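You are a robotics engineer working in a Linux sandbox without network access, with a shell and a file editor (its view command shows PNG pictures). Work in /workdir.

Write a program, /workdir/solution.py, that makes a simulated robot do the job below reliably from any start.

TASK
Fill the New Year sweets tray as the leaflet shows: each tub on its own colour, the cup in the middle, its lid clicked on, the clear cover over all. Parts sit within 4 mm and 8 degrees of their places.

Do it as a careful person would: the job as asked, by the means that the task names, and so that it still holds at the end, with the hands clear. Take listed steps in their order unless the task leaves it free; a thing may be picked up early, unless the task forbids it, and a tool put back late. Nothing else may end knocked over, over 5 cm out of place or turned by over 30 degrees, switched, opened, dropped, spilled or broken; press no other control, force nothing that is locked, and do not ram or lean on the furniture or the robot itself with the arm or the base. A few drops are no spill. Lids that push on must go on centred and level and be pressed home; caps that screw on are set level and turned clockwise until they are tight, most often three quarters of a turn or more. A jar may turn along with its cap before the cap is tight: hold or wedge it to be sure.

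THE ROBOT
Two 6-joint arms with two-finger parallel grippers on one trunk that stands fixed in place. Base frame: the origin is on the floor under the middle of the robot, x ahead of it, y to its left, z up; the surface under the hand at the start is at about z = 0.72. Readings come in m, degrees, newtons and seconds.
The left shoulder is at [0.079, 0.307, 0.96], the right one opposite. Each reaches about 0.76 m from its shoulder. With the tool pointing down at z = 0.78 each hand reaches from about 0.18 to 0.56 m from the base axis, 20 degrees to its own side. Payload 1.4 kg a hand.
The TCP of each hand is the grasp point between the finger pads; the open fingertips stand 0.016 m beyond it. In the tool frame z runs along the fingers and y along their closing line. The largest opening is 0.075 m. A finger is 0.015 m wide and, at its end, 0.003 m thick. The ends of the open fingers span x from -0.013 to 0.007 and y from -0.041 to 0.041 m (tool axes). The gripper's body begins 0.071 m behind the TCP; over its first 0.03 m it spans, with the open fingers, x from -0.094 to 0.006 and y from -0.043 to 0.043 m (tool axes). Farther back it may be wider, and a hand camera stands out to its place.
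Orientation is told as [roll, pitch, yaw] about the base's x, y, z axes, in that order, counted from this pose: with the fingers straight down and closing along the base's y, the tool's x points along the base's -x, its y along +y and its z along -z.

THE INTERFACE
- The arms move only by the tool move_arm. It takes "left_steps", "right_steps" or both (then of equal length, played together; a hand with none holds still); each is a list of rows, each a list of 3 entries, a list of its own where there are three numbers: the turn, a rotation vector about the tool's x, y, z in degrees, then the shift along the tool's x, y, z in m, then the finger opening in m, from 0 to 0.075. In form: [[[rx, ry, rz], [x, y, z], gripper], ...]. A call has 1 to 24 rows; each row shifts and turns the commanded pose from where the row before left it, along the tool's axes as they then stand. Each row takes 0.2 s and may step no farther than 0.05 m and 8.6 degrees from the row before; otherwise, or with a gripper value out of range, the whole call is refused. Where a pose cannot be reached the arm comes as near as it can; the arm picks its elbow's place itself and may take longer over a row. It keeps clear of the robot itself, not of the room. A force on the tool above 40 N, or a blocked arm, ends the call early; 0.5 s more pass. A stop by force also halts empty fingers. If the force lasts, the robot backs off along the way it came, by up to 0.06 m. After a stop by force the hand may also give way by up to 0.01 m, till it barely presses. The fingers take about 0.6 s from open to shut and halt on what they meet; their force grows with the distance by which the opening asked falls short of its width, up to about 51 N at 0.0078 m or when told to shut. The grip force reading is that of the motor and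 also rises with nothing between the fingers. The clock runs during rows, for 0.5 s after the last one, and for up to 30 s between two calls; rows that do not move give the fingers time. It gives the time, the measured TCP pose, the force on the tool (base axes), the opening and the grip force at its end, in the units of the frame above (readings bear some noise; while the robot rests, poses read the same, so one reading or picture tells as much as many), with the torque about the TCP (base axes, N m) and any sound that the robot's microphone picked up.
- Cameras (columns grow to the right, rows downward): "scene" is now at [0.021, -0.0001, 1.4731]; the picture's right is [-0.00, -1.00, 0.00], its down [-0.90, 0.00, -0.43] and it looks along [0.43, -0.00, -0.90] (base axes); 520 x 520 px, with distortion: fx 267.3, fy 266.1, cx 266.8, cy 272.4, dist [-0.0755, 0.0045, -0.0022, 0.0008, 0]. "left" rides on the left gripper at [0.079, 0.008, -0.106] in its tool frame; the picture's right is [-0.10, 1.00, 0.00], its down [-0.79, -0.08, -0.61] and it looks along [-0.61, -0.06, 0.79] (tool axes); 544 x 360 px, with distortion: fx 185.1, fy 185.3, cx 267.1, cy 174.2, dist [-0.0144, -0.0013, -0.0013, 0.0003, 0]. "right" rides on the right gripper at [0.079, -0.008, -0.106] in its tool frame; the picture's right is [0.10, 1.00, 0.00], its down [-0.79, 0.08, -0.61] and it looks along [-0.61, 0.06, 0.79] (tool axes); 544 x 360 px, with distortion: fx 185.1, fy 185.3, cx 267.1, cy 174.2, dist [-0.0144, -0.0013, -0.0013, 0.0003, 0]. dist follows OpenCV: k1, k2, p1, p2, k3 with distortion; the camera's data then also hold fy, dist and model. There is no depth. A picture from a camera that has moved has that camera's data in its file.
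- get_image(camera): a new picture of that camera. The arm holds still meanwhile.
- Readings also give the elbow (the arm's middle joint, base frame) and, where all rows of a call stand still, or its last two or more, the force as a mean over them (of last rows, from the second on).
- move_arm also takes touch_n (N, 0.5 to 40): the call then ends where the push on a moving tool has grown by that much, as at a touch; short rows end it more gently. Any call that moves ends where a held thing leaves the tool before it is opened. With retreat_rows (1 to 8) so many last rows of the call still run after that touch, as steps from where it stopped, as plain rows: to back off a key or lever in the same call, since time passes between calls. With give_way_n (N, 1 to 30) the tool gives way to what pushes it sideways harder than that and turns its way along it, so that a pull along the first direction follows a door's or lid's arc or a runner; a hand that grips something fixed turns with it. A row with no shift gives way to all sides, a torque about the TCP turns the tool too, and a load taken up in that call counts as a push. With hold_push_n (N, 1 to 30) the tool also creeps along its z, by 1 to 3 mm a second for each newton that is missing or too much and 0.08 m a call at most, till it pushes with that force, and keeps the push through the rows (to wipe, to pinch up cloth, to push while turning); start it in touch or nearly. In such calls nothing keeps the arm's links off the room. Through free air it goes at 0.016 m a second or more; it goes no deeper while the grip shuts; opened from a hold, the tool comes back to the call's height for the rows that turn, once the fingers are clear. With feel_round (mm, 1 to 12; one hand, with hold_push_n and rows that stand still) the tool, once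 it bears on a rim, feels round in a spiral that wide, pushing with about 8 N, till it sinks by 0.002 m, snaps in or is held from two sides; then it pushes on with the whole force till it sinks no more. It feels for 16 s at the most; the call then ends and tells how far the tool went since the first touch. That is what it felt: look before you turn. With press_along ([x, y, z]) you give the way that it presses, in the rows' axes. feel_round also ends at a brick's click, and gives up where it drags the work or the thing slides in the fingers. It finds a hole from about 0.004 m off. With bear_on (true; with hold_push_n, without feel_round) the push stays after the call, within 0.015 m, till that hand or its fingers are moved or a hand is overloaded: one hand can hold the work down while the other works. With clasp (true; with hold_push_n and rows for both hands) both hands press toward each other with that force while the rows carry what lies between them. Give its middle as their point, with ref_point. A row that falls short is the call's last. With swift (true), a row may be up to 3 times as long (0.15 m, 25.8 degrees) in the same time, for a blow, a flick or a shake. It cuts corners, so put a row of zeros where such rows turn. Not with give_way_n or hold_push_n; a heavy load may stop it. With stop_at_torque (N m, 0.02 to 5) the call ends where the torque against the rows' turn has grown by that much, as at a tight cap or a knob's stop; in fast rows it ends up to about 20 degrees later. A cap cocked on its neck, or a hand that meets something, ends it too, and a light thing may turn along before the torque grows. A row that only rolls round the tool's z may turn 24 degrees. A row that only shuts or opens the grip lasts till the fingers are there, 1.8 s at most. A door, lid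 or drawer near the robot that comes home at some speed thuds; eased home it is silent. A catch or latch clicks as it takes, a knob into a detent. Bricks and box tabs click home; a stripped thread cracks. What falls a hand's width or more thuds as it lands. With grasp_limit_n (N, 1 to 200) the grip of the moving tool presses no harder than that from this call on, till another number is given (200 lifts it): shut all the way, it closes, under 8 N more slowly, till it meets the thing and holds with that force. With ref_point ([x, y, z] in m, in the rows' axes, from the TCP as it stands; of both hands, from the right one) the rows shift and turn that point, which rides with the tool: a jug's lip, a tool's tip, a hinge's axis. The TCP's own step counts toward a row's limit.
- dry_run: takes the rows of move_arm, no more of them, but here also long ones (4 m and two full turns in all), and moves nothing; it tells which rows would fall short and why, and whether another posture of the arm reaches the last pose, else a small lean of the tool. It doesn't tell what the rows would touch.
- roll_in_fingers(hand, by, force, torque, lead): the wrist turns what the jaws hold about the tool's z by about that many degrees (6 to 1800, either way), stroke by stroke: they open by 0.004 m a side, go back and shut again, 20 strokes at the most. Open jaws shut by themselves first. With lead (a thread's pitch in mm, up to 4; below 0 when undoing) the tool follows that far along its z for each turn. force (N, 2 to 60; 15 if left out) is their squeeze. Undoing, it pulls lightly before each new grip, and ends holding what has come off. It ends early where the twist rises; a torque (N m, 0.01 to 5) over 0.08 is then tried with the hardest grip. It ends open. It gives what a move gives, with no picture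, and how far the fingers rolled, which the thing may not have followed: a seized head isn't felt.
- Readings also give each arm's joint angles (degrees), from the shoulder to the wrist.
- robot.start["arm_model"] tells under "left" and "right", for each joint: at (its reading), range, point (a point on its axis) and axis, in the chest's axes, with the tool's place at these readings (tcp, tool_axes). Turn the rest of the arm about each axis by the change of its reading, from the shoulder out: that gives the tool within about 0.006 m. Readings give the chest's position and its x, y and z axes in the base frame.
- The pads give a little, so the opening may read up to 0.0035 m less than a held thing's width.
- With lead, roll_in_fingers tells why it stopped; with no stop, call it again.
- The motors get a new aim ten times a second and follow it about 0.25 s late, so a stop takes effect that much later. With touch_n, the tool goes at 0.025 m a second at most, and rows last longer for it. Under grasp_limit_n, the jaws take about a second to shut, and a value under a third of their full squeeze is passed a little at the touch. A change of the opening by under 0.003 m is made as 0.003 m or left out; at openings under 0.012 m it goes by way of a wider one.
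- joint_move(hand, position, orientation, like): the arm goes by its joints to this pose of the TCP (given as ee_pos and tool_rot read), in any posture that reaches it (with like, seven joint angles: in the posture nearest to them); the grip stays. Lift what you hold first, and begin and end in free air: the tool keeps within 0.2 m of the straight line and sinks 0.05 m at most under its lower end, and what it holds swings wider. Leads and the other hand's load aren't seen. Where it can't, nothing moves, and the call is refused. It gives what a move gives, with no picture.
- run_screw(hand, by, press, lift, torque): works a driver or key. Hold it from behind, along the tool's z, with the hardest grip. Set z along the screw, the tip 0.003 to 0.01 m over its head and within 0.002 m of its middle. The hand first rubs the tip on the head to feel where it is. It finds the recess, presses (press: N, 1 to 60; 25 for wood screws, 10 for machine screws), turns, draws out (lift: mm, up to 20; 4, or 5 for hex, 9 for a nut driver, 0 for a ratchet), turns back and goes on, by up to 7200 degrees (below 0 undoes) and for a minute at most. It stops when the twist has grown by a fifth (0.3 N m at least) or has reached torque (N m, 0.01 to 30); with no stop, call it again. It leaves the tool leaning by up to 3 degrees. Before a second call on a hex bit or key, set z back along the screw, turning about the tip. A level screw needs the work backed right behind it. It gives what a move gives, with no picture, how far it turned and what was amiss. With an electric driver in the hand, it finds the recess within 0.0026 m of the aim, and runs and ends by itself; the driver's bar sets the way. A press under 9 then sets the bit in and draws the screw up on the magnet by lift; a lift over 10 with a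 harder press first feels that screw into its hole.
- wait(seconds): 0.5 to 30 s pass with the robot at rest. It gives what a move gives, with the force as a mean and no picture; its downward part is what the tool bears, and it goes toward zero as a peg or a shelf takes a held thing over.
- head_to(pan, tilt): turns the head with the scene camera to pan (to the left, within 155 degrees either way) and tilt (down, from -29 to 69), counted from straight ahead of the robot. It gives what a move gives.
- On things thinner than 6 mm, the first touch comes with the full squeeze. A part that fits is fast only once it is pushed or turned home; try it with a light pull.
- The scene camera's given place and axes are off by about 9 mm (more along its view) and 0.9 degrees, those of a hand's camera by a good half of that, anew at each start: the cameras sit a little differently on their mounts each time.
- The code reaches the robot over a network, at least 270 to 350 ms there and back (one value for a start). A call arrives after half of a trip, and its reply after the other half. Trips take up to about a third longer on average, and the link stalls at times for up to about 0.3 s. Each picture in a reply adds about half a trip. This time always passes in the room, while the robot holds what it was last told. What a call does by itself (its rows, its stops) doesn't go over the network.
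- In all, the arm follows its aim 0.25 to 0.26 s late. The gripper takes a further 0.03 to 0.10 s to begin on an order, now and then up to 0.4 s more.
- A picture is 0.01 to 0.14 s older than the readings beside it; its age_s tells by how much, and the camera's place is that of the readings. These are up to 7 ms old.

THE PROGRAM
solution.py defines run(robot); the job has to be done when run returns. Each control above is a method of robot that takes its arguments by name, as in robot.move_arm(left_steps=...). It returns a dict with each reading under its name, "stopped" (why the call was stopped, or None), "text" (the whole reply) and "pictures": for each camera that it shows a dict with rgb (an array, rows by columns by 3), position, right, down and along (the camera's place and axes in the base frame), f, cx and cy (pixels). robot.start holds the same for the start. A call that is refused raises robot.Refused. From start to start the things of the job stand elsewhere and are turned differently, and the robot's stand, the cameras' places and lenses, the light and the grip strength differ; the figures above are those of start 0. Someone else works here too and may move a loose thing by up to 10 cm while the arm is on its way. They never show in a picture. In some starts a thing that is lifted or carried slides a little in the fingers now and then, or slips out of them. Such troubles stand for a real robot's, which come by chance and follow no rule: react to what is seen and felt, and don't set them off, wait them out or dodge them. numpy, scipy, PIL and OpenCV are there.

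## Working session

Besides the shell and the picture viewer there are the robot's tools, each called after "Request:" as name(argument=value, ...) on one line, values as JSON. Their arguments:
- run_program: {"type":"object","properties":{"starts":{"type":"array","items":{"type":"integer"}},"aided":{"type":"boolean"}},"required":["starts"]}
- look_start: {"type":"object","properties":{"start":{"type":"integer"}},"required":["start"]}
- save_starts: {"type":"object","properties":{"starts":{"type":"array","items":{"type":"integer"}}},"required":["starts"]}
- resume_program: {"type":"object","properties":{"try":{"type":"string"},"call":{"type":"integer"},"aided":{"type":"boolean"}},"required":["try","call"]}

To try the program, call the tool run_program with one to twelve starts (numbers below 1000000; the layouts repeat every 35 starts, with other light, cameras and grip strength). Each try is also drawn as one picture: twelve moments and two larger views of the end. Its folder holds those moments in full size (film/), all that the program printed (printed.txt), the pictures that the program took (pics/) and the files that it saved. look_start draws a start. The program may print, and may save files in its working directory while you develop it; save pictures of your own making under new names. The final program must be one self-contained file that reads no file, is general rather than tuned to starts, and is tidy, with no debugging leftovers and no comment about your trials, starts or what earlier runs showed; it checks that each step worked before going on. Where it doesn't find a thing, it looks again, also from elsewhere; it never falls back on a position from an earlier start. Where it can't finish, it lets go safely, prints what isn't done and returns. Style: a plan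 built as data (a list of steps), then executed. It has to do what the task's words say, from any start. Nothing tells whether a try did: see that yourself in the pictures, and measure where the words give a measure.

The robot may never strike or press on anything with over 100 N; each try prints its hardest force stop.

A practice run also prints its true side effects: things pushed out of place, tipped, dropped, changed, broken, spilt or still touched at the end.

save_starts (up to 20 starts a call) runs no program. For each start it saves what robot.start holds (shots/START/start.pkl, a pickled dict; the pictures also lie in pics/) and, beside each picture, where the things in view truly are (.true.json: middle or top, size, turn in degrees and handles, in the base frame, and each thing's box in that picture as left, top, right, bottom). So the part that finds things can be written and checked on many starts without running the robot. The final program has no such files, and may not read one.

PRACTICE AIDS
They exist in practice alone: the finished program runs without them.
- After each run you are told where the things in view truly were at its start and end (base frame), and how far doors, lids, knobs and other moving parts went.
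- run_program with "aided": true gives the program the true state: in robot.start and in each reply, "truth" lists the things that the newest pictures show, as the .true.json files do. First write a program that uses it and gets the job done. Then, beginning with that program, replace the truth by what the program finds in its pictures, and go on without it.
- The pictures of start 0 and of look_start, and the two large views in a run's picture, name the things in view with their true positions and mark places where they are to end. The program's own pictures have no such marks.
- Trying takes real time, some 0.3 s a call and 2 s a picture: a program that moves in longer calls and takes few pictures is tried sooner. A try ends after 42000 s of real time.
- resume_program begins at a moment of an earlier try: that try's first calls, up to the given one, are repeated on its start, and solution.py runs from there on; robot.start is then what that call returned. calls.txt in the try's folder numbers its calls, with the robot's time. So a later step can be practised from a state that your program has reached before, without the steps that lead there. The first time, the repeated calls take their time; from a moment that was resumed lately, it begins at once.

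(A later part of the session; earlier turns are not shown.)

```bash
cd /workdir && wc -l src/*.py && cat build.py devtail.py ed.py && cat src/a_geometry.py
```

```text
  325 src/a_geometry.py
  250 src/b_vision.py
   93 src/c_kinematics.py
  159 src/d_arm.py
  116 src/e_table.py
  250 src/f_planner.py
  366 src/g_job.py
 1559 total
import glob,sys
s=''.join(open(f).read() for f in sorted(glob.glob('/workdir/src/*.py')))
if 'dev' in sys.argv: s+=open('/workdir/devtail.py').read().replace('DROPRATE',(sys.argv[2:] or ['0'])[0]).replace('SEED',(sys.argv[3:] or ['0'])[0])
open('/workdir/solution.py','w').write(s); compile(s,'solution.py','exec'); print(len(s.split('\n')),'lines')


# ================================================================ DEV TAIL
import pickle as _pk, time as _tm, traceback as _tb, sys as _sys
_NAMES={'pumpkin seed tub':'green tub','coconut ribbon tub':'pink tub','candied kumquat tub':'orange tub','lotus seed tub':'white tub','candied tamarind tub':'brown tub','candied ginger tub':'yellow tub','melon seed cup':'cup','gold cup lid':'lid','clear tray cover':'cover','lacquer sweets tray':'tray'}
_LOG=[]; _TXT=[]; _TRUE={}; _J=[]
def _say(*a): _TXT.append(f'[{len(_LOG)}] '+' '.join(str(x) for x in a))
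def _mm(v): return np.round(np.array(v)*1e3,1).tolist()
def _p6(d): return np.round(d*[1e3,1e3,1e3,1,1,1],1).tolist()
class _Rec:
    def __init__(s,r): s._r=r; s.start=r.start; s.Refused=r.Refused
    def __getattr__(s,n):
        def f(**k):
            r=getattr(s._r,n)(**k); _LOG.append((n,k,dict(r)))
            for t in r.get('truth') or []:
                if t['name'] in _NAMES and n=='get_image': _TRUE[_NAMES[t['name']]]=t
            x={a:b for a,b in r.items() if 'out of reach' in a or 'short' in a or a=='heard' or (a=='stopped' and b)}
            if x: _say('   !!',str(x)[:300])
            return r
        return f
def _vs(name,pose):
    t=_TRUE.get(name)
    if not t: return f'at {_mm(pose[:3,3])} yaw {yaw_of(pose):.0f} tilt {tilt_of(pose):.1f}'
    c=carried(pose,np.array([[0,0,SHAPES[name].height/2]]))[0]
    y=wrapped(yaw_of(pose)-t['yaw']-90*(name=='tray')) if name in TUBS+['tray'] else 0
    return f"err {_mm(c-t['centre'])} yaw {y:.1f} tilt {tilt_of(pose):.1f}/{t.get('tilt')} true {t['centre']} {t['yaw']}"
def _wrap(owner,name,after):
    get=(lambda:globals()[name]) if owner is None else (lambda:getattr(owner,name)); f=get()
    def g(*a,**k):
        r=f(*a,**k); after(r,*a,**k); return r
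    if owner is None: globals()[name]=g
    else: setattr(owner,name,g)
_AG=[0]; _SC=[0]
_wrap(None,'scores',lambda r,*a,**k:len(r)==2 and _SC.__setitem__(0,r.round(2).tolist()))
_wrap(None,'fit',lambda r,*a,**k:_AG.__setitem__(0,round(r[1],2)))
def _desc(m): return f"{m.name} {m.kind} {m.hand} lean {np.degrees(np.arctan2(-m.grip[2,0],-m.grip[2,2])):.0f} cant {np.degrees(np.arcsin(m.pick[2,1])):.0f} tilt {tilt_of(m.end):.0f} cost {m.cost:.1f} pick {_mm(m.pick[:3,3])} q {joint_angles(m.hand,m.pick)[0].round().tolist()}"
_wrap(None,'next_move',lambda r,*a:_say('plan',_desc(r)))
_wrap(None,'discover',lambda r,v,n,*a,**k:_say(' discover',n,None if r is None else _vs(n,r)))
_wrap(None,'solve_errors',lambda r,arms,t:_say(' cal ag',_AG[0],'worst',round(r[1],1),_vs('tray',r[0])))
_wrap(Job,'calibrate',lambda r,j,n:[_say('errors',a.hand,a.errors[:6].round(2).tolist(),_p6(a.errors[6:])) for a in j.arms.values()]+[_say('head',_p6(difference(j.head_error,shift())),j.table.directions)])
_wrap(Job,'measure',lambda r,j,v,n,g:n in j.table.last and _say(' measure',n,r,_AG[0],_vs(n,j.table.last[n]),'off '+str(_p6(difference(inverse(j.table.seat(n))@j.table.last[n],shift()))) if (n!='lid' or 'cup' in j.table.poses) and is_near(j.table.seat(n),j.table.last[n],0.03,360) else ''))
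_wrap(Job,'measure_tray',lambda r,j,*a:_say(' tray',_AG[0],_vs('tray',j.table.poses['tray'])))
def _mg(f):
    def g(j,v):
        g0=j.held.grip; r=f(j,v); _say(' grip',_AG[0],_vs(j.held.name,r),'slid',_p6(difference(g0@inverse(j.held.grip),shift()))); return r
    return g
Job.measure_grip=_mg(Job.measure_grip)
def _st(f):
    def g(a,pose,tolerance=0.003,passes=4):
        n=len(_LOG); r=f(a,pose,tolerance,passes)
        if tolerance<0.0015 or r>0.008: _say('   settle',tolerance,len(_LOG)-n,_p6(difference(a.pose,pose)))
        return r
    return g
Arm.settle=_st(Arm.settle)
_wrap(Arm,'sink',lambda r,a,p,**k:_say('   sink',_p6(difference(a.pose,p)),a.reply[a.hand+'_contact_force']))
_wrap(Arm,'grip',lambda r,a,o,*f:o==0 and _say('   shut',a.opening,a.reply[a.hand+'_grip_force']))
_wrap(Job,'survey',lambda r,j:(_J.append(j),_say('== survey t',_LOG[-1][2].get('t'),'cpu',round(_tm.process_time()),'seated',len(j.table.seated),'missing',[n for n in THINGS if n not in j.table.poses])))
_wrap(Job,'look_for',lambda r,j,n,p:_say(' look_for',n,_mm(p)))
_DROP=DROPRATE; _RN=[]
def _fo(f):
    def g(a,poses,stride=0.03):
        j=_J[-1] if _J else None
        if not _RN: _RN.append(np.random.default_rng(int(1e4*abs(a.robot.start['left_ee_pos'][0]*7+a.robot.start['right_ee_pos'][1]))+SEED))
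        if j and j.held and j.held.kind=='seat' and len(poses)>4 and _RN[0].random()<_DROP:
            k=int(len(poses)*_RN[0].uniform(0.45,1.0)); f(a,poses[:k],stride); a.order=0.075; f(a,poses[k-1:k+2],stride); a.follow([shift(z=.02)@a.pose]); a.order=0
            a.send([[[0,0,0],[0,0,0],0]]); _say('INJECTED DROP',j.held.name); raise Trouble('injected drop')
        return f(a,poses,stride)
    return g
Arm.follow=_fo(Arm.follow)
_print=print
def print(*a): _say('PRINT',*a); _print(*[str(x)[:160] for x in a])
_run=run
def run(robot):
    try: _run(_Rec(robot))
    except Exception: _say(_tb.format_exc()); _print(_tb.format_exc()[-700:])
    finally:
        if type(robot).__name__=='Replay': _print('\n'.join(_TXT[-robot.replay:]))
        else:
            open('log.txt','w').write('\n'.join(_TXT)+'\n'); _pk.dump((dict(robot.start),_LOG),open('log.pkl','wb'))
def sub(f,a,b,n=1):
    import glob
    f=glob.glob(f'/workdir/src/{f}*')[0] if len(f)==1 else f
    s=open(f).read(); assert s.count(a)>=1,(f,a); open(f,'w').write(s.replace(a,b,n))
"""Fill the New Year sweets tray: six tubs, the cup, its lid and the clear cover.

The head camera finds the things roughly. Each arm then calibrates itself on the tray and on its
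own fingers, and its hand camera measures each thing before it is gripped, while it is held and
after it is set down. Poses are 4 x 4 matrices in the base frame; units are m, degrees and N.
"""
from collections import Counter, defaultdict
from contextlib import suppress
from dataclasses import dataclass, replace
from functools import cache, cached_property
from itertools import product

import cv2
import numpy as np
from scipy import ndimage
from scipy.optimize import least_squares, linear_sum_assignment
from scipy.spatial import ConvexHull
from scipy.spatial.transform import Rotation


class Trouble(Exception):
    """A step did not go as planned; the executor looks again and tries anew."""


# ---------------------------------------------------------------- poses

inverse, norm = np.linalg.inv, np.linalg.norm
UP = np.array([0.0, 0.0, 1.0])


def shift(x=0.0, y=0.0, z=0.0):
    """Pure translations; the arguments broadcast."""
    xyz = np.stack(np.broadcast_arrays(x, y, z), -1)
    pose = np.tile(np.eye(4), xyz.shape[:-1] + (1, 1))
    pose[..., :3, 3] = xyz
    return pose


def turn(axis, degrees):
    """Pure rotations about x, y or z."""
    angle = np.radians(degrees)
    i, j = {"x": (1, 2), "y": (2, 0), "z": (0, 1)}[axis]
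    pose = np.tile(np.eye(4), np.shape(angle) + (1, 1))
    pose[..., i, i] = pose[..., j, j] = np.cos(angle)
    pose[..., j, i], pose[..., i, j] = np.sin(angle), -np.sin(angle)
    return pose


def standing(x, y, z, yaw=0.0):
    return shift(x, y, z) @ turn("z", yaw)


def nudged(pose, change):
    """The pose shifted by change[:3] and turned about its origin by the rotation vector change[3:]."""
    new = pose.copy()
    new[:3, :3] = Rotation.from_rotvec(change[3:], degrees=True).as_matrix() @ pose[:3, :3]
    new[:3, 3] += change[:3]
    return new


def difference(new, old):
    """The change for which nudged(old, change) is new."""
    spin = Rotation.from_matrix(new[..., :3, :3] @ old[:3, :3].T).as_rotvec(degrees=True)
    return np.concatenate([new[..., :3, 3] - old[:3, 3], spin], -1)


def angle_between(one, other):
    trace = (one[..., :3, :3] * other[..., :3, :3]).sum((-1, -2))
    return np.degrees(np.arccos(np.clip((trace - 1) / 2, -1, 1)))


def is_near(one, other, distance, angle):
    return norm(one[:3, 3] - other[:3, 3]) < distance and angle_between(one, other) < angle


def carried(pose, points):
    return points @ np.swapaxes(pose[..., :3, :3], -1, -2) + pose[..., None, :3, 3]


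def upright(pose, z):
    return standing(*pose[:2, 3], z, yaw_of(pose))


def yaw_of(pose):
    return np.degrees(np.arctan2(pose[..., 1, 0], pose[..., 0, 0]))


def tilt_of(pose):
    return np.degrees(np.arccos(np.clip(pose[..., 2, 2], -1, 1)))


def wrapped(degrees, period=360):
    return (degrees + period / 2) % period - period / 2


def heading(degrees):
    angle = np.radians(degrees)
    return np.stack([np.cos(angle), np.sin(angle), np.zeros_like(angle)], -1)


def unit(vectors):
    return vectors / np.maximum(norm(vectors, axis=-1, keepdims=True), 1e-12)


def span(low, high, step):
    return np.arange(low, high + step / 2, step)


def lattice(*axes):
    """All combinations of the given values, one a row."""
    return np.array(list(product(*axes)), float)


# ---------------------------------------------------------------- the things

TABLE = 0.72
TRAY_FLOOR, TRAY_TOP, SEAT_DISTANCE, LID_SEAT = 0.0067, 0.019, 0.0602, 0.040
SPOTS = 0.0602 * heading(30.0 + 60 * np.arange(6)) + 0.0064 * UP


@dataclass
class Edge:
    """Points on a line that a picture shows as a step (inner side higher) or a ridge in a channel."""
    channel: str
    points: np.ndarray
    outward: np.ndarray
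    ridge: float = 0.0
    along: np.ndarray = None

    def __post_init__(self):
        if self.along is None:
            self.along = np.cross(UP, self.outward)

    def edges(self, eye):
        return [self]


@dataclass
class Wall:
    """A wall on a foot line; its profile lists (growth, height). A tall one has corners for its flanks."""
    foot: Edge
    profile: list
    corners: np.ndarray = None

    def edges(self, eye):
        """Its silhouette as seen from eye, which is given in the thing's frame."""
        foot, steps, eye = self.foot, np.array(self.profile), eye[..., None, :]
        sight = eye - foot.points - UP * steps[:, 1].mean()
        slope = -(sight * foot.outward).sum(-1) / np.maximum(sight[..., 2], 0.005)
        grow, z = np.moveaxis(steps[np.argmax(steps[:, 0] + slope[..., None] * steps[:, 1], -1)], -1, 0)
        yield Edge(foot.channel, foot.points + grow[..., None] * foot.outward + z[..., None] * UP, foot.outward)
        if self.corners is not None:
            bearing = (unit((self.corners - eye) * [1, 1, 0]) * np.cross(eye, UP)).sum(-1)
            ends = self.corners[np.stack([bearing.argmin(-1), bearing.argmax(-1)], -1).repeat(6, -1)]
            heights = np.tile(np.linspace(steps[0, 1] + 0.003, steps[-1, 1] - 0.003, 6), 2)
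            yield Edge("any", ends + heights[:, None] * UP, unit(ends), along=UP + 0 * ends)


@dataclass(eq=False)
class Shape:
    """A thing's form in its own frame, whose origin is the middle of its foot.

    Features are edges and walls. Solids are convex, given by their corners; of a clear thing, the
    first one is the clear part. Face points lie on its coloured top and halo points just beside it.
    It is gripped across its width with that force, the fingertips at the height hold.
    A picture that shows it reaches the least merit and the least agreement.
    """
    features: list
    solids: list
    face: np.ndarray = None
    halo: np.ndarray = None
    width: float = 0.0
    hold: float = 0.0
    force: float = 12.0
    least_merit: float = 0.33
    least_agreement: float = 0.55
    is_round: bool = True
    is_clear: bool = False

    @cached_property
    def planes(self):
        return [planes_around(corners) for corners in self.solids]

    @cached_property
    def corners(self):
        return np.vstack(self.solids)

    @property
    def height(self):
        return self.corners[:, 2].max()

    @property
    def radius(self):
        return norm(self.corners[:, :2], axis=1).max()

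    def edges(self, eye):
        return [edge for feature in self.features for edge in feature.edges(eye)]


@dataclass
class Assembly:
    """Shapes at fixed poses, seen as one body."""
    parts: list

    def edges(self, eye):
        eye = eye.reshape(-1, 3).mean(0)
        for shape, pose in self.parts:
            others = solids_of([part for part in self.parts if part[1] is not pose])
            for edge in shape.edges(carried(inverse(pose), eye[None])[0]):
                points, axes = carried(pose, edge.points), pose[:3, :3].T
                seen = unhidden(eye, points, others)
                yield Edge(edge.channel, points[seen], edge.outward[seen] @ axes, edge.ridge, edge.along[seen] @ axes)


def planes_around(corners):
    return np.unique(ConvexHull(corners).equations.round(6), axis=0)


def solids_of(parts):
    """The planes of all opaque solids of these (shape, pose) pairs."""
    return [planes @ inverse(pose) for shape, pose in parts for planes in shape.planes[shape.is_clear:]]


def unhidden(eye, points, solids):
    """Which points have none of the solids between them and the eye."""
    seen = np.ones(points.shape[:-1], bool)
    for planes in solids:
        start = planes[:, :3] @ eye + planes[:, 3] - 0.001
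        rate = (points - eye) @ planes[:, :3].T
        cross = -start / np.where(np.abs(rate) < 1e-9, 1e-9, rate)
        enter, leave = np.where(rate < 0, cross, 0).max(-1), np.where(rate >= 0, cross, 1).min(-1)
        seen &= enter >= np.minimum(leave, 1)
    return seen


def circle(channel, radius, z=0.0, count=40, middle=0.0, ridge=0.0):
    outward = heading(np.arange(count) * 360 / count)
    return Edge(channel, middle + radius * outward + z * UP, outward, ridge)


def ring(radius, z=0.0, count=40):
    return circle("", radius, z, count).points


def straight(channel, start, end, count, ridge=0.0, outward=None):
    along = np.tile(unit(end - start), (count, 1))
    points = start + np.linspace(0.1, 0.9, count)[:, None] * (end - start)
    return Edge(channel, points, np.cross(along, UP) if outward is None else 0 * along + outward, ridge, along)


def joined(edges):
    parts = [np.concatenate([getattr(edge, name) for edge in edges]) for name in ("points", "outward", "along")]
    return Edge(edges[0].channel, parts[0], parts[1], edges[0].ridge, parts[2])


def facing_in(edge):
    return replace(edge, outward=-edge.outward)


def prism(points, low, high):
    return np.vstack([points + low * UP, points + high * UP])


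def disc(radius, z):
    return np.vstack([ring(share * radius, z, 8) for share in (0.4, 1)])


def wedge_corners(inset, z=0.0):
    """The corners of a tub, first along its curved side; x points from the flat side to that one."""
    radius, flat, gap = 0.0874 - inset, 0.0335 + inset, 0.0026 + inset
    half_angle = 30 - np.degrees(np.arcsin(gap / radius))
    half_flat = (flat / 2 - gap) / np.cos(np.radians(30))
    arc = radius * heading(np.linspace(-half_angle, half_angle, 9))
    return np.vstack([arc, [flat, half_flat, 0], [flat, -half_flat, 0]]) + [-(0.0874 + 0.0335) / 2, 0, z]


def wedge(channel, inset, z=0.0, ridge=0.0):
    corners = wedge_corners(inset, z)
    return joined([straight(channel, start, end, count, ridge)
                   for start, end, count in zip(corners, np.roll(corners, -1, 0), [2] * 8 + [10, 7, 10])])


def tray_lines():
    corners = heading(np.arange(7) * 60.0)
    top = 0.018 * UP
    ribs = [straight("gold", top + 0.0352 * a, top + end, count, ridge=0.003)
            for a, b in zip(corners, corners[1:]) for end, count in ((0.0352 * b, 6), (0.089 * a, 9))]
    return [joined(ribs), joined([circle("green", 0.0164, count=12, middle=spot) for spot in SPOTS])]


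TRAY = Shape([Wall(circle("red", 0.0998, count=72), [(0, 0.005), (0, 0.0058), (-0.009, 0.0182)]), *tray_lines()],
             [prism(ring(0.0995), 0, TRAY_FLOOR), prism(ring(0.0925), 0, TRAY_TOP)],
             ring(0.094, 0.009), ring(0.11, 0.012))
TUB = Shape([Wall(wedge("green", 0), [(-0.002, 0), (0, 0.0028), (0.0004, 0.0342)], wedge_corners(0)),
             wedge("white", 0.0008, 0.034, ridge=0.002), facing_in(wedge("white", 0.0018, 0.034))],
            [prism(wedge_corners(0), 0, 0.034)], np.vstack([wedge_corners(0.009, 0.034), disc(0.01, 0.034)]),
            wedge("", -0.01, 0.034).points, width=0.054, hold=0.019, is_round=False)
CUP = Shape([Wall(circle("green", 0.028), [(0, 0.0035), (0, 0.04), (-0.0025, 0.0466)], ring(0.028)),
             circle("white", 0.0246, 0.0463, ridge=0.002)],
            [prism(ring(0.028, count=24), 0, 0.046)], disc(0.017, 0.046), ring(0.029, 0.046), width=0.056, hold=0.033)
LID = Shape([Wall(circle("gold", 0.0284), [(-0.0005, 0.0005), (0, 0.0088), (-0.0015, 0.0103)])],
            [prism(ring(0.0285, count=24), 0, 0.011)], disc(0.023, 0.011), ring(0.036, 0.011),
            width=0.057, hold=0.002, least_merit=0.6)
COVER = Shape([Wall(circle("gold", 0.012, count=24), [(0, 0.0575), (0, 0.0767), (-0.001, 0.0775)]),
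               Wall(facing_in(circle("red", 0.0935)), [(0, 0), (0, 0.009)]),
               Wall(circle("any", 0.095), [(0, 0), (0, 0.054)])],
              [prism(ring(0.097), 0, 0.057), prism(ring(0.013, count=24), 0.057, 0.078)],
              disc(0.007, 0.075), ring(0.022, 0.075),
              width=0.026, hold=0.062, force=25.0, least_merit=0.5, least_agreement=0.42, is_clear=True)

# Each thing's shape and the tint of its face against the mat: logs of red/green, blue/green and brightness.
THINGS = {
    "tray": (TRAY, (1.20, -0.10, -0.75)),
    "green tub": (TUB, (-0.17, -0.46, -0.08)),
    "pink tub": (TUB, (0.20, 0.03, 0.50)),
    "orange tub": (TUB, (0.42, -0.41, 0.08)),
    "white tub": (TUB, (0.04, -0.08, 0.48)),
    "brown tub": (TUB, (0.26, -0.15, -0.16)),
    "yellow tub": (TUB, (0.11, -0.55, 0.33)),
    "cup": (CUP, (1.06, -0.08, -0.50)),
    "lid": (LID, (0.23, -0.93, -0.15)),
    "cover": (COVER, (0.26, -0.92, -0.19)),
}
SHAPES = {name: shape for name, (shape, _) in THINGS.items()}
TUBS = [name for name, shape in SHAPES.items() if shape is TUB]
```

```bash
cd /workdir && cat src/b_vision.py
```

```text
# ---------------------------------------------------------------- seeing

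CELL = 0.004
CELL_X, CELL_Y = span(0.16, 0.88, CELL), span(-0.68, 0.68, CELL)
CELLS = lattice(CELL_X, CELL_Y, [TABLE]).reshape(len(CELL_X), len(CELL_Y), 3)

# How far a fit may move a thing that stands level, may lie anyhow, or is held.
UPRIGHT = (0.005, 0.005, 0.001, 0.4, 0.4, 5)
ANYHOW = (0.005, 0.005, 0.005, 4, 4, 5)
HELD = (0.0007, 0.002, 0.001, 1.5, 1, 1.5)


def cell_index(points):
    index = np.round((points[..., :2] - CELLS[0, 0, :2]) / CELL).astype(int)
    return tuple(np.moveaxis(np.clip(index, 0, np.array(CELLS.shape[:2]) - 1), -1, 0))


class View:
    """A picture, the pose of its camera, and the channels in which edges are sought."""

    def __init__(self, picture):
        self.picture = picture
        self.pose = shift(*picture["position"])
        axes = np.array([picture["right"], picture["down"], picture["along"]]).T
        self.pose[:3, :3] = Rotation.from_matrix(axes).as_matrix()
        self.rgb = cv2.GaussianBlur(picture["rgb"].astype(np.float32), (0, 0), 0.6)
        level = cv2.GaussianBlur(self.rgb.max(-1), (0, 0), 10) + 25
        red, green, blue = self.colours = np.moveaxis(self.rgb, -1, 0) / level
        self.channels = {"white": 1.2 * np.minimum(green, blue), "green": 1.5 * green, "dark": -green,
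                         "red": 1.5 * (red - green), "gold": 2 * (green - blue)}
        du, dv = (cv2.Sobel(np.log(self.rgb + 25), -1, *order) / 8 for order in ((1, 0), (0, 1)))
        self.gradients = [part.sum(-1) for part in (du * du - dv * dv, 2 * du * dv, du * du + dv * dv)]
        self.blockers = []

    @property
    def eye(self):
        return self.pose[:3, 3]

    def pixels(self, points):
        local = (points - self.eye) @ self.pose[:3, :3]
        depth = np.maximum(local[..., 2], 1e-3)
        x, y = np.clip(local[..., 0] / depth, -2, 2), np.clip(local[..., 1] / depth, -2, 2)
        lens = self.picture
        k1, k2, p1, p2, k3 = lens["dist"]
        rr = x * x + y * y
        radial = 1 + rr * (k1 + rr * (k2 + rr * k3))
        u = x * radial + 2 * p1 * x * y + p2 * (rr + 2 * x * x)
        v = y * radial + 2 * p2 * x * y + p1 * (rr + 2 * y * y)
        return np.stack([lens["f"] * u + lens["cx"], lens["fy"] * v + lens["cy"]], -1)

    def shows(self, points, blockers=()):
        """Which points lie in the picture with nothing in front of them."""
        pixels = self.pixels(points)
        inside = ((pixels > 4) & (pixels < np.array(self.rgb.shape[1::-1]) - 5)).all(-1)
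        return inside & unhidden(self.eye, points, [*self.blockers, *blockers])

    def raw_tints(self, points):
        pixels = self.pixels(points)
        red, green, blue = (np.log(sample(self.rgb[..., k], pixels) + 12) for k in range(3))
        return np.stack([red - green, blue - green, (red + green + blue) / 3], -1)

    @cached_property
    def mat(self):
        """For each cell of the table: whether it shows the bare mat, and the mat's tint round it."""
        tints, shown = cv2.GaussianBlur(self.raw_tints(CELLS), (0, 0), 1), self.shows(CELLS)
        greys = tints[shown & (np.abs(CELLS - [0.4, 0, TABLE]) < [0.18, 0.4, 1]).all(-1)][::5]
        greys = greys[(np.abs(greys[:, :2]) < 0.3).all(1) & (greys[:, 2] > 4.2)]
        if len(greys) < 20:
            raise Trouble("the mat is not in view")
        alike = norm((greys[:, None] - greys[::10]) / [0.03, 0.03, 0.15], axis=-1) < 1
        local = usual = greys[alike[:, alike.sum(0).argmax()]].mean(0)
        for darker, brighter in ((0.5, 0.2), (0.4, 0.17)):
            off = tints - local
            grey = (norm(off[..., :2], axis=-1) < 0.08) & (off[..., 2] > -darker) & (off[..., 2] < brighter)
            patches, _ = ndimage.label(ndimage.binary_opening(grey & shown))
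            bare = (patches > 0) & (np.bincount(patches.ravel())[patches] * CELL ** 2 > 0.004)
            share = cv2.GaussianBlur(bare * 1.0, (0, 0), 0.05 / CELL)[..., None]
            local = usual + cv2.GaussianBlur(bare[..., None] * (tints - usual), (0, 0), 0.05 / CELL) / (share + 0.01)
        return bare, local

    def tints(self, points):
        return self.raw_tints(points) - self.mat[1][cell_index(points)]

    def traced(self, edge, poses):
        """An edge's points in the base frame, their pixels and the outward normals there."""
        points = carried(poses, edge.points)
        axes = np.swapaxes(poses[..., :3, :3], -1, -2)
        pixels = self.pixels(points)
        normal = unit(self.pixels(points + 1e-4 * edge.along @ axes) - pixels)[..., ::-1] * [1, -1]
        side = ((self.pixels(points + 1e-4 * edge.outward @ axes) - pixels) * normal).sum(-1)
        return points, pixels, normal * np.sign(side)[..., None]

    def contrast(self, edge, pixels, normal, points, slack=0.0):
        """How strongly the picture shows that kind of edge at these pixels."""
        reach = normal * (1.0 + slack)
        if edge.channel == "any":
            return norm([sample(part, pixels - reach) - sample(part, pixels + reach) for part in self.colours], axis=0)
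        channel = self.channels[edge.channel]
        if not edge.ridge:
            return sample(channel, pixels - reach) - sample(channel, pixels + reach)
        width = edge.ridge * self.picture["f"] / norm(points - self.eye, axis=-1)
        reach = normal * (np.maximum(0.8 * width, 1.8) + slack)[..., None]
        sides = sample(channel, pixels - reach), sample(channel, pixels + reach)
        return 1.5 * (sample(channel, pixels) - 0.3 * np.maximum(*sides) - 0.35 * (sides[0] + sides[1]))


def sample(image, pixels):
    return ndimage.map_coordinates(image, [pixels[..., 1], pixels[..., 0]], order=1, mode="nearest")


def scores(view, shape, poses, blockers=(), slack=0.0, least_seen=0.3):
    """For each pose, how well the picture shows the shape's edges there: about 0 to 1.

    Half of it is for the kind of edge, half for its direction; slack widens both, in pixels.
    It falls off where less than the share least_seen of the edges is in sight.
    """
    straight_on, aslant, strength = (cv2.GaussianBlur(part, (0, 0), 0.7 + 0.5 * slack) for part in view.gradients)
    results = []
    for batch in np.array_split(poses, len(poses) // 1000 + 1):
        total, count, most = 0.0, 0.0, 0
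        for edge in shape.edges(carried(inverse(batch), view.eye[None])[:, 0]):
            points, pixels, normal = view.traced(edge, batch)
            seen, (u, v) = view.shows(points, blockers), np.moveaxis(normal, -1, 0)
            kind = np.tanh(view.contrast(edge, pixels, normal, points, slack) / 0.2)
            direction = sample(straight_on, pixels) * (u * u - v * v) + sample(aslant, pixels) * 2 * u * v
            total = total + ((kind + direction / (sample(strength, pixels) + 0.002)) / 2 * seen).sum(-1)
            count, most = count + seen.sum(-1), most + seen.shape[-1]
        results.append(total / np.maximum(count, least_seen * most))
    return np.concatenate(results)


def search(view, shape, pose, reach, step, yaws=(0,), heights=(0,), blockers=()):
    """The best of the poses within reach of this one, turned by those yaws and raised by those heights."""
    dx, dy, dz, yaw = lattice(span(-reach, reach, step), span(-reach, reach, step), heights, yaws).T
    poses = shift(dx, dy, dz) @ pose @ turn("z", yaw)
    slack = 0.4 * step * view.picture["f"] / norm(pose[:3, 3] - view.eye)
    return poses[np.argmax(scores(view, shape, poses, blockers, slack))]


def edge_hits(view, shape, pose, reach, blockers):
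    """Per visible model point: its place on the thing, and the nearest edge's pixel, normal and weight."""
    offsets = span(-reach, reach, 0.25)
    hits = []
    for edge in shape.edges(carried(inverse(pose), view.eye[None])[0]):
        points, pixels, normal = view.traced(edge, pose)
        track = pixels[:, None] + offsets[:, None] * normal[:, None]
        response = view.contrast(edge, track, normal[:, None], points[:, None])
        peak = np.zeros(response.shape, bool)
        peak[:, 1:-1] = (response[:, 1:-1] >= response[:, :-2]) & (response[:, 1:-1] > response[:, 2:])
        merit = np.where(peak, np.clip(response, 0, 0.6), 0) * np.exp(-0.5 * (offsets / (0.7 * reach)) ** 2)
        rows, best = np.arange(len(points)), merit.argmax(1)
        weight = np.where(peak[rows, best], np.clip((response[rows, best] - 0.04) / 0.1, 0, 1), 0)
        seen = view.shows(points, blockers)
        hits.append([edge.points[seen], track[rows, best][seen], normal[seen], weight[seen]])
    return [np.concatenate(column) for column in zip(*hits)]


def fit(view, shape, pose, spread, blockers=(), reaches=(5, 3, 2, 2)):
    """Move the shape onto its edges; spread says how far it may stray along and about its own axes.

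    Returns the pose and the share of the visible edges that agree with it.
    """
    spread, change, first = np.array(spread), np.zeros(6), pose
    for reach in reaches:
        points, targets, normal, weight = edge_hits(view, shape, pose, reach, blockers)
        if weight.sum() < 8:
            return pose, 0.0

        def misses(trial):
            return ((view.pixels(carried(first @ nudged(shift(), trial * spread), points)) - targets) * normal).sum(-1)

        for _ in range(4):
            miss = misses(change)
            slope = np.stack([(misses(change + 1e-3 * axis) - miss) / 1e-3 for axis in np.eye(6)], 1)
            trust = weight / (1 + (miss / (0.3 * reach)) ** 2) / 0.8 ** 2
            change = change - np.linalg.solve(slope.T * trust @ slope + np.eye(6), slope.T @ (trust * miss) + change)
        pose = first @ nudged(shift(), change * spread)
    return pose, float(((np.abs(misses(change)) < 1.0) * weight).sum() / max(len(weight), 25))


def tint_errors(name, tints):
    """How far tints lie from the thing's own; 1 is the limit. Gold and lacquer shine, so they vary more."""
    shape, own = THINGS[name]
    limits = {TUB: (0.12, 0.13, 0.3), CUP: (0.4, 0.2, 0.6), TRAY: (0.6, 0.3, 1.2)}.get(shape, (0.3, 0.55, 1.8))
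    return norm((tints - own) / limits, axis=-1)


def stencil(shape, yaw):
    """A filter over the cells: the mean just outside the shape's face less the mean inside it."""
    size = int(shape.radius / CELL) + 7
    kernel = np.zeros((2 * size + 1, 2 * size + 1))
    for points, sign in ((shape.halo, 1), (shape.face, -1)):
        index = np.round(carried(turn("z", yaw), points)[:, :2] / CELL).astype(int) + size
        np.add.at(kernel, tuple(index.T), sign / len(points))
    return kernel


def merit(view, name, pose, blockers=()):
    """How well the picture shows the thing at this pose, by its edges and its colour."""
    shape = SHAPES[name]
    tints = view.tints(carried(pose, shape.face))
    error = max(tint_errors(name, np.median(tints, 0)) - 0.6, 0) + (shape is LID) * 2 * tints[:, 2].std()
    return scores(view, shape, pose[None], blockers, least_seen=0.55)[0] - 0.5 * error


def shake(view, shape, pose, blockers):
    """Seek the pose of a thing that may lie askew: shake the best poses so far about their tops, less and less."""
    random, top = np.random.default_rng(0), shift(z=shape.face[:, 2].mean())
    poses = pose[None] @ top
    sight = unit(poses[0, :3, 3] - view.eye)
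    for scale in (1, 0.7, 0.45, 0.25):
        poses, steps = poses[random.integers(len(poses), size=700)], scale * random.normal(size=(700, 7))
        poses[:, :3, 3] += 0.004 * steps[:, :3] + 0.012 * steps[:, 3:4] * sight
        poses[:, :3, :3] @= Rotation.from_rotvec(steps[:, 4:] * [11, 11, 7], degrees=True).as_matrix()
        feet = poses @ inverse(top)
        sunk = np.maximum(TABLE - 0.002 - carried(feet, shape.corners)[..., 2].min(-1), 0)
        poses = poses[np.argsort(30 * sunk - scores(view, shape, feet, blockers, 3 * scale, least_seen=0.9))[:20]]
    return poses[0] @ inverse(top)


def discover(view, name, blockers=(), handicaps=0.0, heights=None):
    """Seek a thing in the whole view: level on the mat, or lying anyhow at about one of these heights.

    The handicaps of the cells count against it. Returns its likeliest pose, or None.
    """
    shape, places = SHAPES[name], CELLS + np.reshape(heights or [0], (-1, 1, 1, 1)) * UP
    raised, handicaps = places + UP * shape.face[:, 2].mean(), np.broadcast_to(handicaps, CELLS.shape[:2])
    yaws = {TUB: span(0, 350, 10), TRAY: span(-30, 25, 5)}.get(shape, [0.0])
    contrasts = np.array([np.max([cv2.filter2D(errors, -1, stencil(shape, yaw)) for yaw in yaws], 0)
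                          for errors in np.minimum(tint_errors(name, view.tints(raised)), 1.6)]) * view.shows(raised)
    if not heights:
        contrasts *= np.minimum(cv2.GaussianBlur(view.mat[0] * 1.0, (0, 0), (shape.radius + 0.01) / CELL) / 0.3, 1)
    contrasts -= handicaps
    best, found = shape.least_merit + (0.2 if heights else 0.12), None
    for _ in range(10):
        peak = np.unravel_index(contrasts.argmax(), contrasts.shape)
        contrast = contrasts[peak]
        if contrast < 0.15 or best > shape.least_merit + 0.5:
            break
        contrasts[peak[0]][norm(CELLS - CELLS[peak[1:]], axis=-1) < 0.035] = 0
        pose = search(view, shape, shift(*places[peak]), 0.0175, 0.0035, yaws, blockers=blockers)
        if heights:
            pose = shake(view, shape, pose, blockers)
        pose, _ = fit(view, shape, pose, ANYHOW if heights else UPRIGHT, blockers, reaches=(3, 2, 2))
        worth = merit(view, name, pose, blockers) + 0.3 * min(contrast, 0.6) - handicaps[peak[1:]]
        if worth > best:
            best, found = worth, pose
    return found
```

```bash
cd /workdir && cat src/c_kinematics.py src/d_arm.py
```

```text
# ---------------------------------------------------------------- the robot's build

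SIDE = {"left": 1, "right": -1}
DOWN = turn("y", 180)
UPPER_ARM, FOREARM, ELBOW_OFFSET, WRIST_LINK = 0.264, 0.2523, 13.77, 0.074
WRIST_TO_TCP = shift(0.045, 0, 0.166)
FULL_OPENING = 0.075


def shoulder(hand):
    return np.array([0.06, 0.3 * SIDE[hand], 0.96])


def tool_pose(hand, joints):
    """Forward kinematics; joints are swing, shoulder, elbow, wrist pitch, wrist cant and roll."""
    swing, lift, bend, pitch, cant, roll = np.moveaxis(joints, -1, 0)
    return (shift(*shoulder(hand)) @ turn("z", swing) @ shift(0.02) @ turn("y", lift) @ shift(z=UPPER_ARM)
            @ turn("y", bend - ELBOW_OFFSET) @ shift(z=FOREARM) @ turn("y", pitch + ELBOW_OFFSET)
            @ shift(z=WRIST_LINK) @ turn("x", cant) @ turn("z", roll) @ WRIST_TO_TCP)


def joint_angles(hand, pose):
    """Inverse kinematics, and the distance that upper arm and forearm have to span."""
    wrist = (pose @ inverse(WRIST_TO_TCP))[..., :3, 3] - shoulder(hand)
    swing = np.degrees(np.arctan2(wrist[..., 1], wrist[..., 0]))
    local = turn("z", -swing) @ pose
    pitch = np.arctan2(local[..., 0, 2], local[..., 2, 2]) % (2 * np.pi)
    out = np.hypot(wrist[..., 0], wrist[..., 1]) - 0.02 - WRIST_LINK * np.sin(pitch)
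    up = wrist[..., 2] - WRIST_LINK * np.cos(pitch)
    stretch = np.hypot(out, up)
    bend = np.arccos(np.clip((stretch ** 2 - UPPER_ARM ** 2 - FOREARM ** 2) / (2 * UPPER_ARM * FOREARM), -1, 1))
    lift = np.arctan2(out, up) - np.arctan2(FOREARM * np.sin(bend), UPPER_ARM + FOREARM * np.cos(bend))
    local = turn("y", -np.degrees(pitch)) @ local
    cant = np.arctan2(-local[..., 1, 2], local[..., 2, 2])
    roll = np.arctan2(-local[..., 0, 1], local[..., 0, 0])
    joints = np.degrees(np.stack([np.radians(swing), lift, bend, pitch - lift - bend, cant, roll], -1))
    return joints + [0, 0, ELBOW_OFFSET, -ELBOW_OFFSET, 0, 0], stretch


def strain(hand, poses):
    """The cost of coming near the arm's limits; infinite beyond them."""
    joints, stretch = joint_angles(hand, poses)
    loads = [(stretch, 0.485, 0.511), (-stretch, -0.22, -0.16), (np.abs(joints[..., 3]), 72, 85),
             (np.abs(joints[..., 4]), 40, 70), (np.abs(joints[..., 5]), 98, 112),
             (-SIDE[hand] * poses[..., 1, 3], 0.12, 0.22)]
    excess = np.array([np.maximum(value - easy, 0) / (limit - easy) for value, easy, limit in loads])
    return np.where(excess.max(0) > 1, np.inf, 4 * (excess ** 2).sum(0))


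# A finger's cross-sections (z, back x, thickness), and its outline as the hand camera sees it.
FINGER_FRONT = 0.007
FINGER_SECTIONS = 0.001 * np.array([(18, -7.5, 3), (8, -15, 4.5), (0, -22, 6), (-8, -27, 8), (-15, -31, 10),
                                    (-30, -40, 17), (-50, -48, 25)])
FINGER_OUTLINE = 0.001 * np.array([(6.5, 25, -50), (6.5, 16.8, -30), (6.5, 9.9, -15), (6.5, 6, 0), (6.5, 3.1, 18),
                                   (4.5, 1.1, 19), (-7.5, 1.1, 18), (-23.3, 1.1, -2), (-35.9, 1.1, -25)])
PALM = lattice(np.linspace(-0.094, 0.006, 5), np.linspace(-0.043, 0.043, 4), [-0.071, -0.11, -0.16])
MOTOR_CORNERS = lattice([-0.094, -0.047], [-0.065, 0.065], [-0.06, -0.11])
CAMERA = np.array([(x, y, z) for y in (-0.028, 0, 0.028)
                   for x, z in ((0.096, -0.093), (0.11, -0.111), (0.062, -0.118), (0.076, -0.137))])


@cache
def gripper(millimetres):
    """The hand at this opening, in the tool frame."""
    half = np.array([0, millimetres / 2000, 0])
    finger = half + [(x, y, z) for z, back, thickness in FINGER_SECTIONS
                     for x in np.linspace(back, FINGER_FRONT, 4) for y in (0, thickness)]
    lines = []
    for mirror in ([1, 1, 1], [1, -1, 1]):
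        chain = (half + FINGER_OUTLINE) * mirror
        sides = np.array([[0, 1, 0]] * 4 + [[0, 0, 1]] + [[0, -1, 0]] * 3) * mirror
        lines += [straight("dark", a, b, 2 if side[2] else 5, outward=side)
                  for a, b, side in zip(chain, chain[1:], sides)]
    return Shape([joined(lines)], [finger, finger * [1, -1, 1], PALM])


def hand_points(opening):
    return np.vstack([gripper(round(1000 * opening)).corners, MOTOR_CORNERS, CAMERA])


def fingers_at(lean, depth):
    """The tool leaning about its closing line, which lies along x, with its lowest point at z = 0.

    The part of the pads within that depth of the lowest point is centred on the z axis.
    """
    tool = turn("z", 90) @ turn("y", -lean) @ DOWN
    heights, backs, _ = FINGER_SECTIONS[::-1].T
    pad = lattice(span(-0.04, FINGER_FRONT, 0.001), [0], span(-0.02, heights[-1], 0.001))
    pad = carried(tool, pad[pad[:, 0] >= np.interp(pad[:, 2], heights, backs)])
    lowest = pad[:, 2].min()
    return shift(0, -pad[pad[:, 2] < lowest + depth, 1].mean(), -lowest) @ tool


# ---------------------------------------------------------------- an arm

class Arm:
    """One arm. Its poses are the true ones of the TCP, as far as the calibration knows them."""

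    def __init__(self, robot, hand):
        self.robot, self.hand, self.reply = robot, hand, robot.start
        self.told_mount = inverse(self.reading) @ View(robot.get_image(camera=hand)["pictures"][hand]).pose
        self.home = standing(0.17, 0.47 * SIDE[hand], 0.93, 50 * SIDE[hand]) @ DOWN
        self.errors = np.zeros(12)  # six joint offsets, then the change of the camera's mount
        self.sightings, self.fingertips = [], None
        self.order = FULL_OPENING
        self.has_heard_snap = False

    @property
    def reading(self):
        roll, pitch, yaw = self.reply[f"{self.hand}_tool_rot"]
        return standing(*self.reply[f"{self.hand}_ee_pos"], yaw) @ turn("y", pitch) @ turn("x", roll) @ DOWN

    @property
    def pose(self):
        return self.offset(self.reading, self.errors[:6])

    @property
    def opening(self):
        return self.reply[f"{self.hand}_opening"]

    @property
    def mount(self):
        return nudged(self.told_mount, self.errors[6:])

    def offset(self, pose, angles):
        """Where the tool would be with these angles added to the joints."""
        joints = joint_angles(self.hand, pose)[0]
        return tool_pose(self.hand, joints + angles) @ inverse(tool_pose(self.hand, joints)) @ pose

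    def send(self, rows, **options):
        """Play the rows. Returns whether none of them has fallen short."""
        for first in range(0, len(rows), 24):
            self.reply = self.robot.move_arm(**{f"{self.hand}_steps": rows[first:first + 24]}, **options)
            self.has_heard_snap |= "snap" in str(self.reply.get("heard"))
            if self.reply["stopped"]:
                raise Trouble(self.reply["stopped"])
            if any("out of reach" in key for key in self.reply):
                return False
        return True

    def rows(self, poses, stride, degrees=8):
        """Rows through the poses. They are reckoned from where the hand has got to, which makes up for its lag."""
        stations = [self.reading]
        for pose in poses:
            last = stations[-1]
            change = difference(self.offset(pose, -self.errors[:6]), last)
            count = int(max(norm(change[:3]) / stride, norm(change[3:]) / degrees)) + 1
            stations += [nudged(last, change * (k + 1) / count) for k in range(count)]
        steps = difference(inverse(stations[:-1]) @ stations[1:], shift())
        return [[step[3:].tolist(), step[:3].tolist(), self.order] for step in steps]

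    def can_follow(self, poses):
        rows = self.rows(poses[np.linspace(0, len(poses) - 1, 20).round().astype(int)], 1, 180)
        return not any("fall short" in key for key in self.robot.dry_run(**{f"{self.hand}_steps": rows}))

    def follow(self, poses, stride=0.03):
        return self.send(self.rows(poses, stride))

    def settle(self, pose, tolerance=0.003, passes=4):
        """Go to the pose and correct until the hand is there. Returns how far off it stays."""
        for _ in range(passes):
            miss = difference(pose, self.pose)
            if norm(miss[:2]) < tolerance and abs(miss[2]) < 2 * tolerance and norm(miss[3:]) < 0.5 + 400 * tolerance:
                break
            self.follow([pose])
        return norm(pose[:3, 3] - self.pose[:3, 3])

    def sink(self, pose, push=0.014):
        """Go down to the pose, but yield once the command is push beyond a halted hand. Returns the height left.

        The steps are short and never turn back, since friction in the joints would throw the hand aside.
        """
        surplus = -0.008
        for _ in range(40):
            before, change = self.pose, 0.6 * difference(pose, self.pose)
            left = before[2, 3] - pose[2, 3]
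            if left < 0.0012 or surplus > push:
                break
            step = min(np.clip(left / 5, 0.004, 0.008), left + 0.0005)
            change[2] = -step
            self.follow([nudged(before, change)])
            shortfall = step - (before[2, 3] - self.pose[2, 3])
            surplus = surplus + shortfall if shortfall > 0.4 * step else 0.0
        return self.pose[2, 3] - pose[2, 3]

    def rise(self, height):
        """Go straight up, as far as the arm reaches."""
        poses = shift(z=np.linspace(0, height, 8)) @ self.pose
        reachable = poses[joint_angles(self.hand, poses)[1] < 0.513]
        if len(reachable):
            self.settle(reachable[-1])

    def grip(self, opening, force=200):
        if min(opening, FULL_OPENING) != self.order:
            self.order = min(opening, FULL_OPENING)
            self.send([[[0, 0, 0], [0, 0, 0], self.order]] * 2, grasp_limit_n=force)

    def holds(self, shape):
        return 0.85 * shape.width < self.opening < shape.width + 0.01

    def wait(self):
        self.reply = self.robot.wait(seconds=1.5)

    def look(self):
        view = View(self.robot.get_image(camera=self.hand)["pictures"][self.hand])
        view.reading = view.pose @ inverse(self.told_mount)
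        view.tool = self.offset(view.reading, self.errors[:6])
        view.pose = view.tool @ self.mount
        view.blockers = solids_of([(gripper(round(1000 * self.opening) + 3), view.tool)])
        return view

    def find_fingers(self, views):
        """Measure the fingertips in the camera's frame; they alone stay dark in all the pictures."""
        view = View(dict(views[0].picture, rgb=np.max([view.picture["rgb"] for view in views], 0)))
        view.pose, fingers = self.mount, gripper(round(1000 * FULL_OPENING))
        pose = search(view, fingers, shift(), 0.009, 0.0015, heights=span(-0.009, 0.009, 0.003))
        pose, agreement = fit(view, fingers, pose, [0.004] * 3 + [0.3] * 3)
        if agreement < 0.6:
            raise Trouble(f"the {self.hand} camera does not show the fingers clearly")
        self.fingertips = (inverse(view.pose) @ pose)[:3, 3]

    def misfit(self, errors, tray):
        """How badly these errors explain the sightings, in standard deviations."""
        mount, misses = nudged(self.told_mount, errors[6:]), []
        if self.sightings:
            joints, seen = map(np.array, zip(*self.sightings))
            found = tool_pose(self.hand, joints + errors[:6]) @ mount @ seen
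            misses += list(difference(found, tray) / ([0.0006] * 3 + [0.25] * 3))
        if self.fingertips is not None:
            misses.append(carried(mount, self.fingertips[None])[0] / 0.0005)
        return np.concatenate([[], *misses])


def solve_errors(arms, tray):
    """Fit the arms' errors and the tray's pose to the sightings. Returns that pose and the worst misfit."""
    spread = np.array(([1.5] * 6 + [0.005] * 3 + [0.6] * 3) * len(arms) + [0.02, 0.02, 2.0])

    def unpack(values):
        *errors, (x, y, yaw) = np.split(values * spread, 12 * np.arange(1, len(arms) + 1))
        return errors, nudged(tray, np.array([x, y, 0, 0, 0, yaw]))

    def misfits(values):
        errors, pose = unpack(values)
        return np.concatenate([arm.misfit(own, pose) for arm, own in zip(arms, errors)] + [values])

    result = least_squares(misfits, np.zeros(len(spread)), ftol=1e-3)
    errors, pose = unpack(result.x)
    for arm, own in zip(arms, errors):
        arm.errors = own
    return pose, np.abs(result.fun).max()
```

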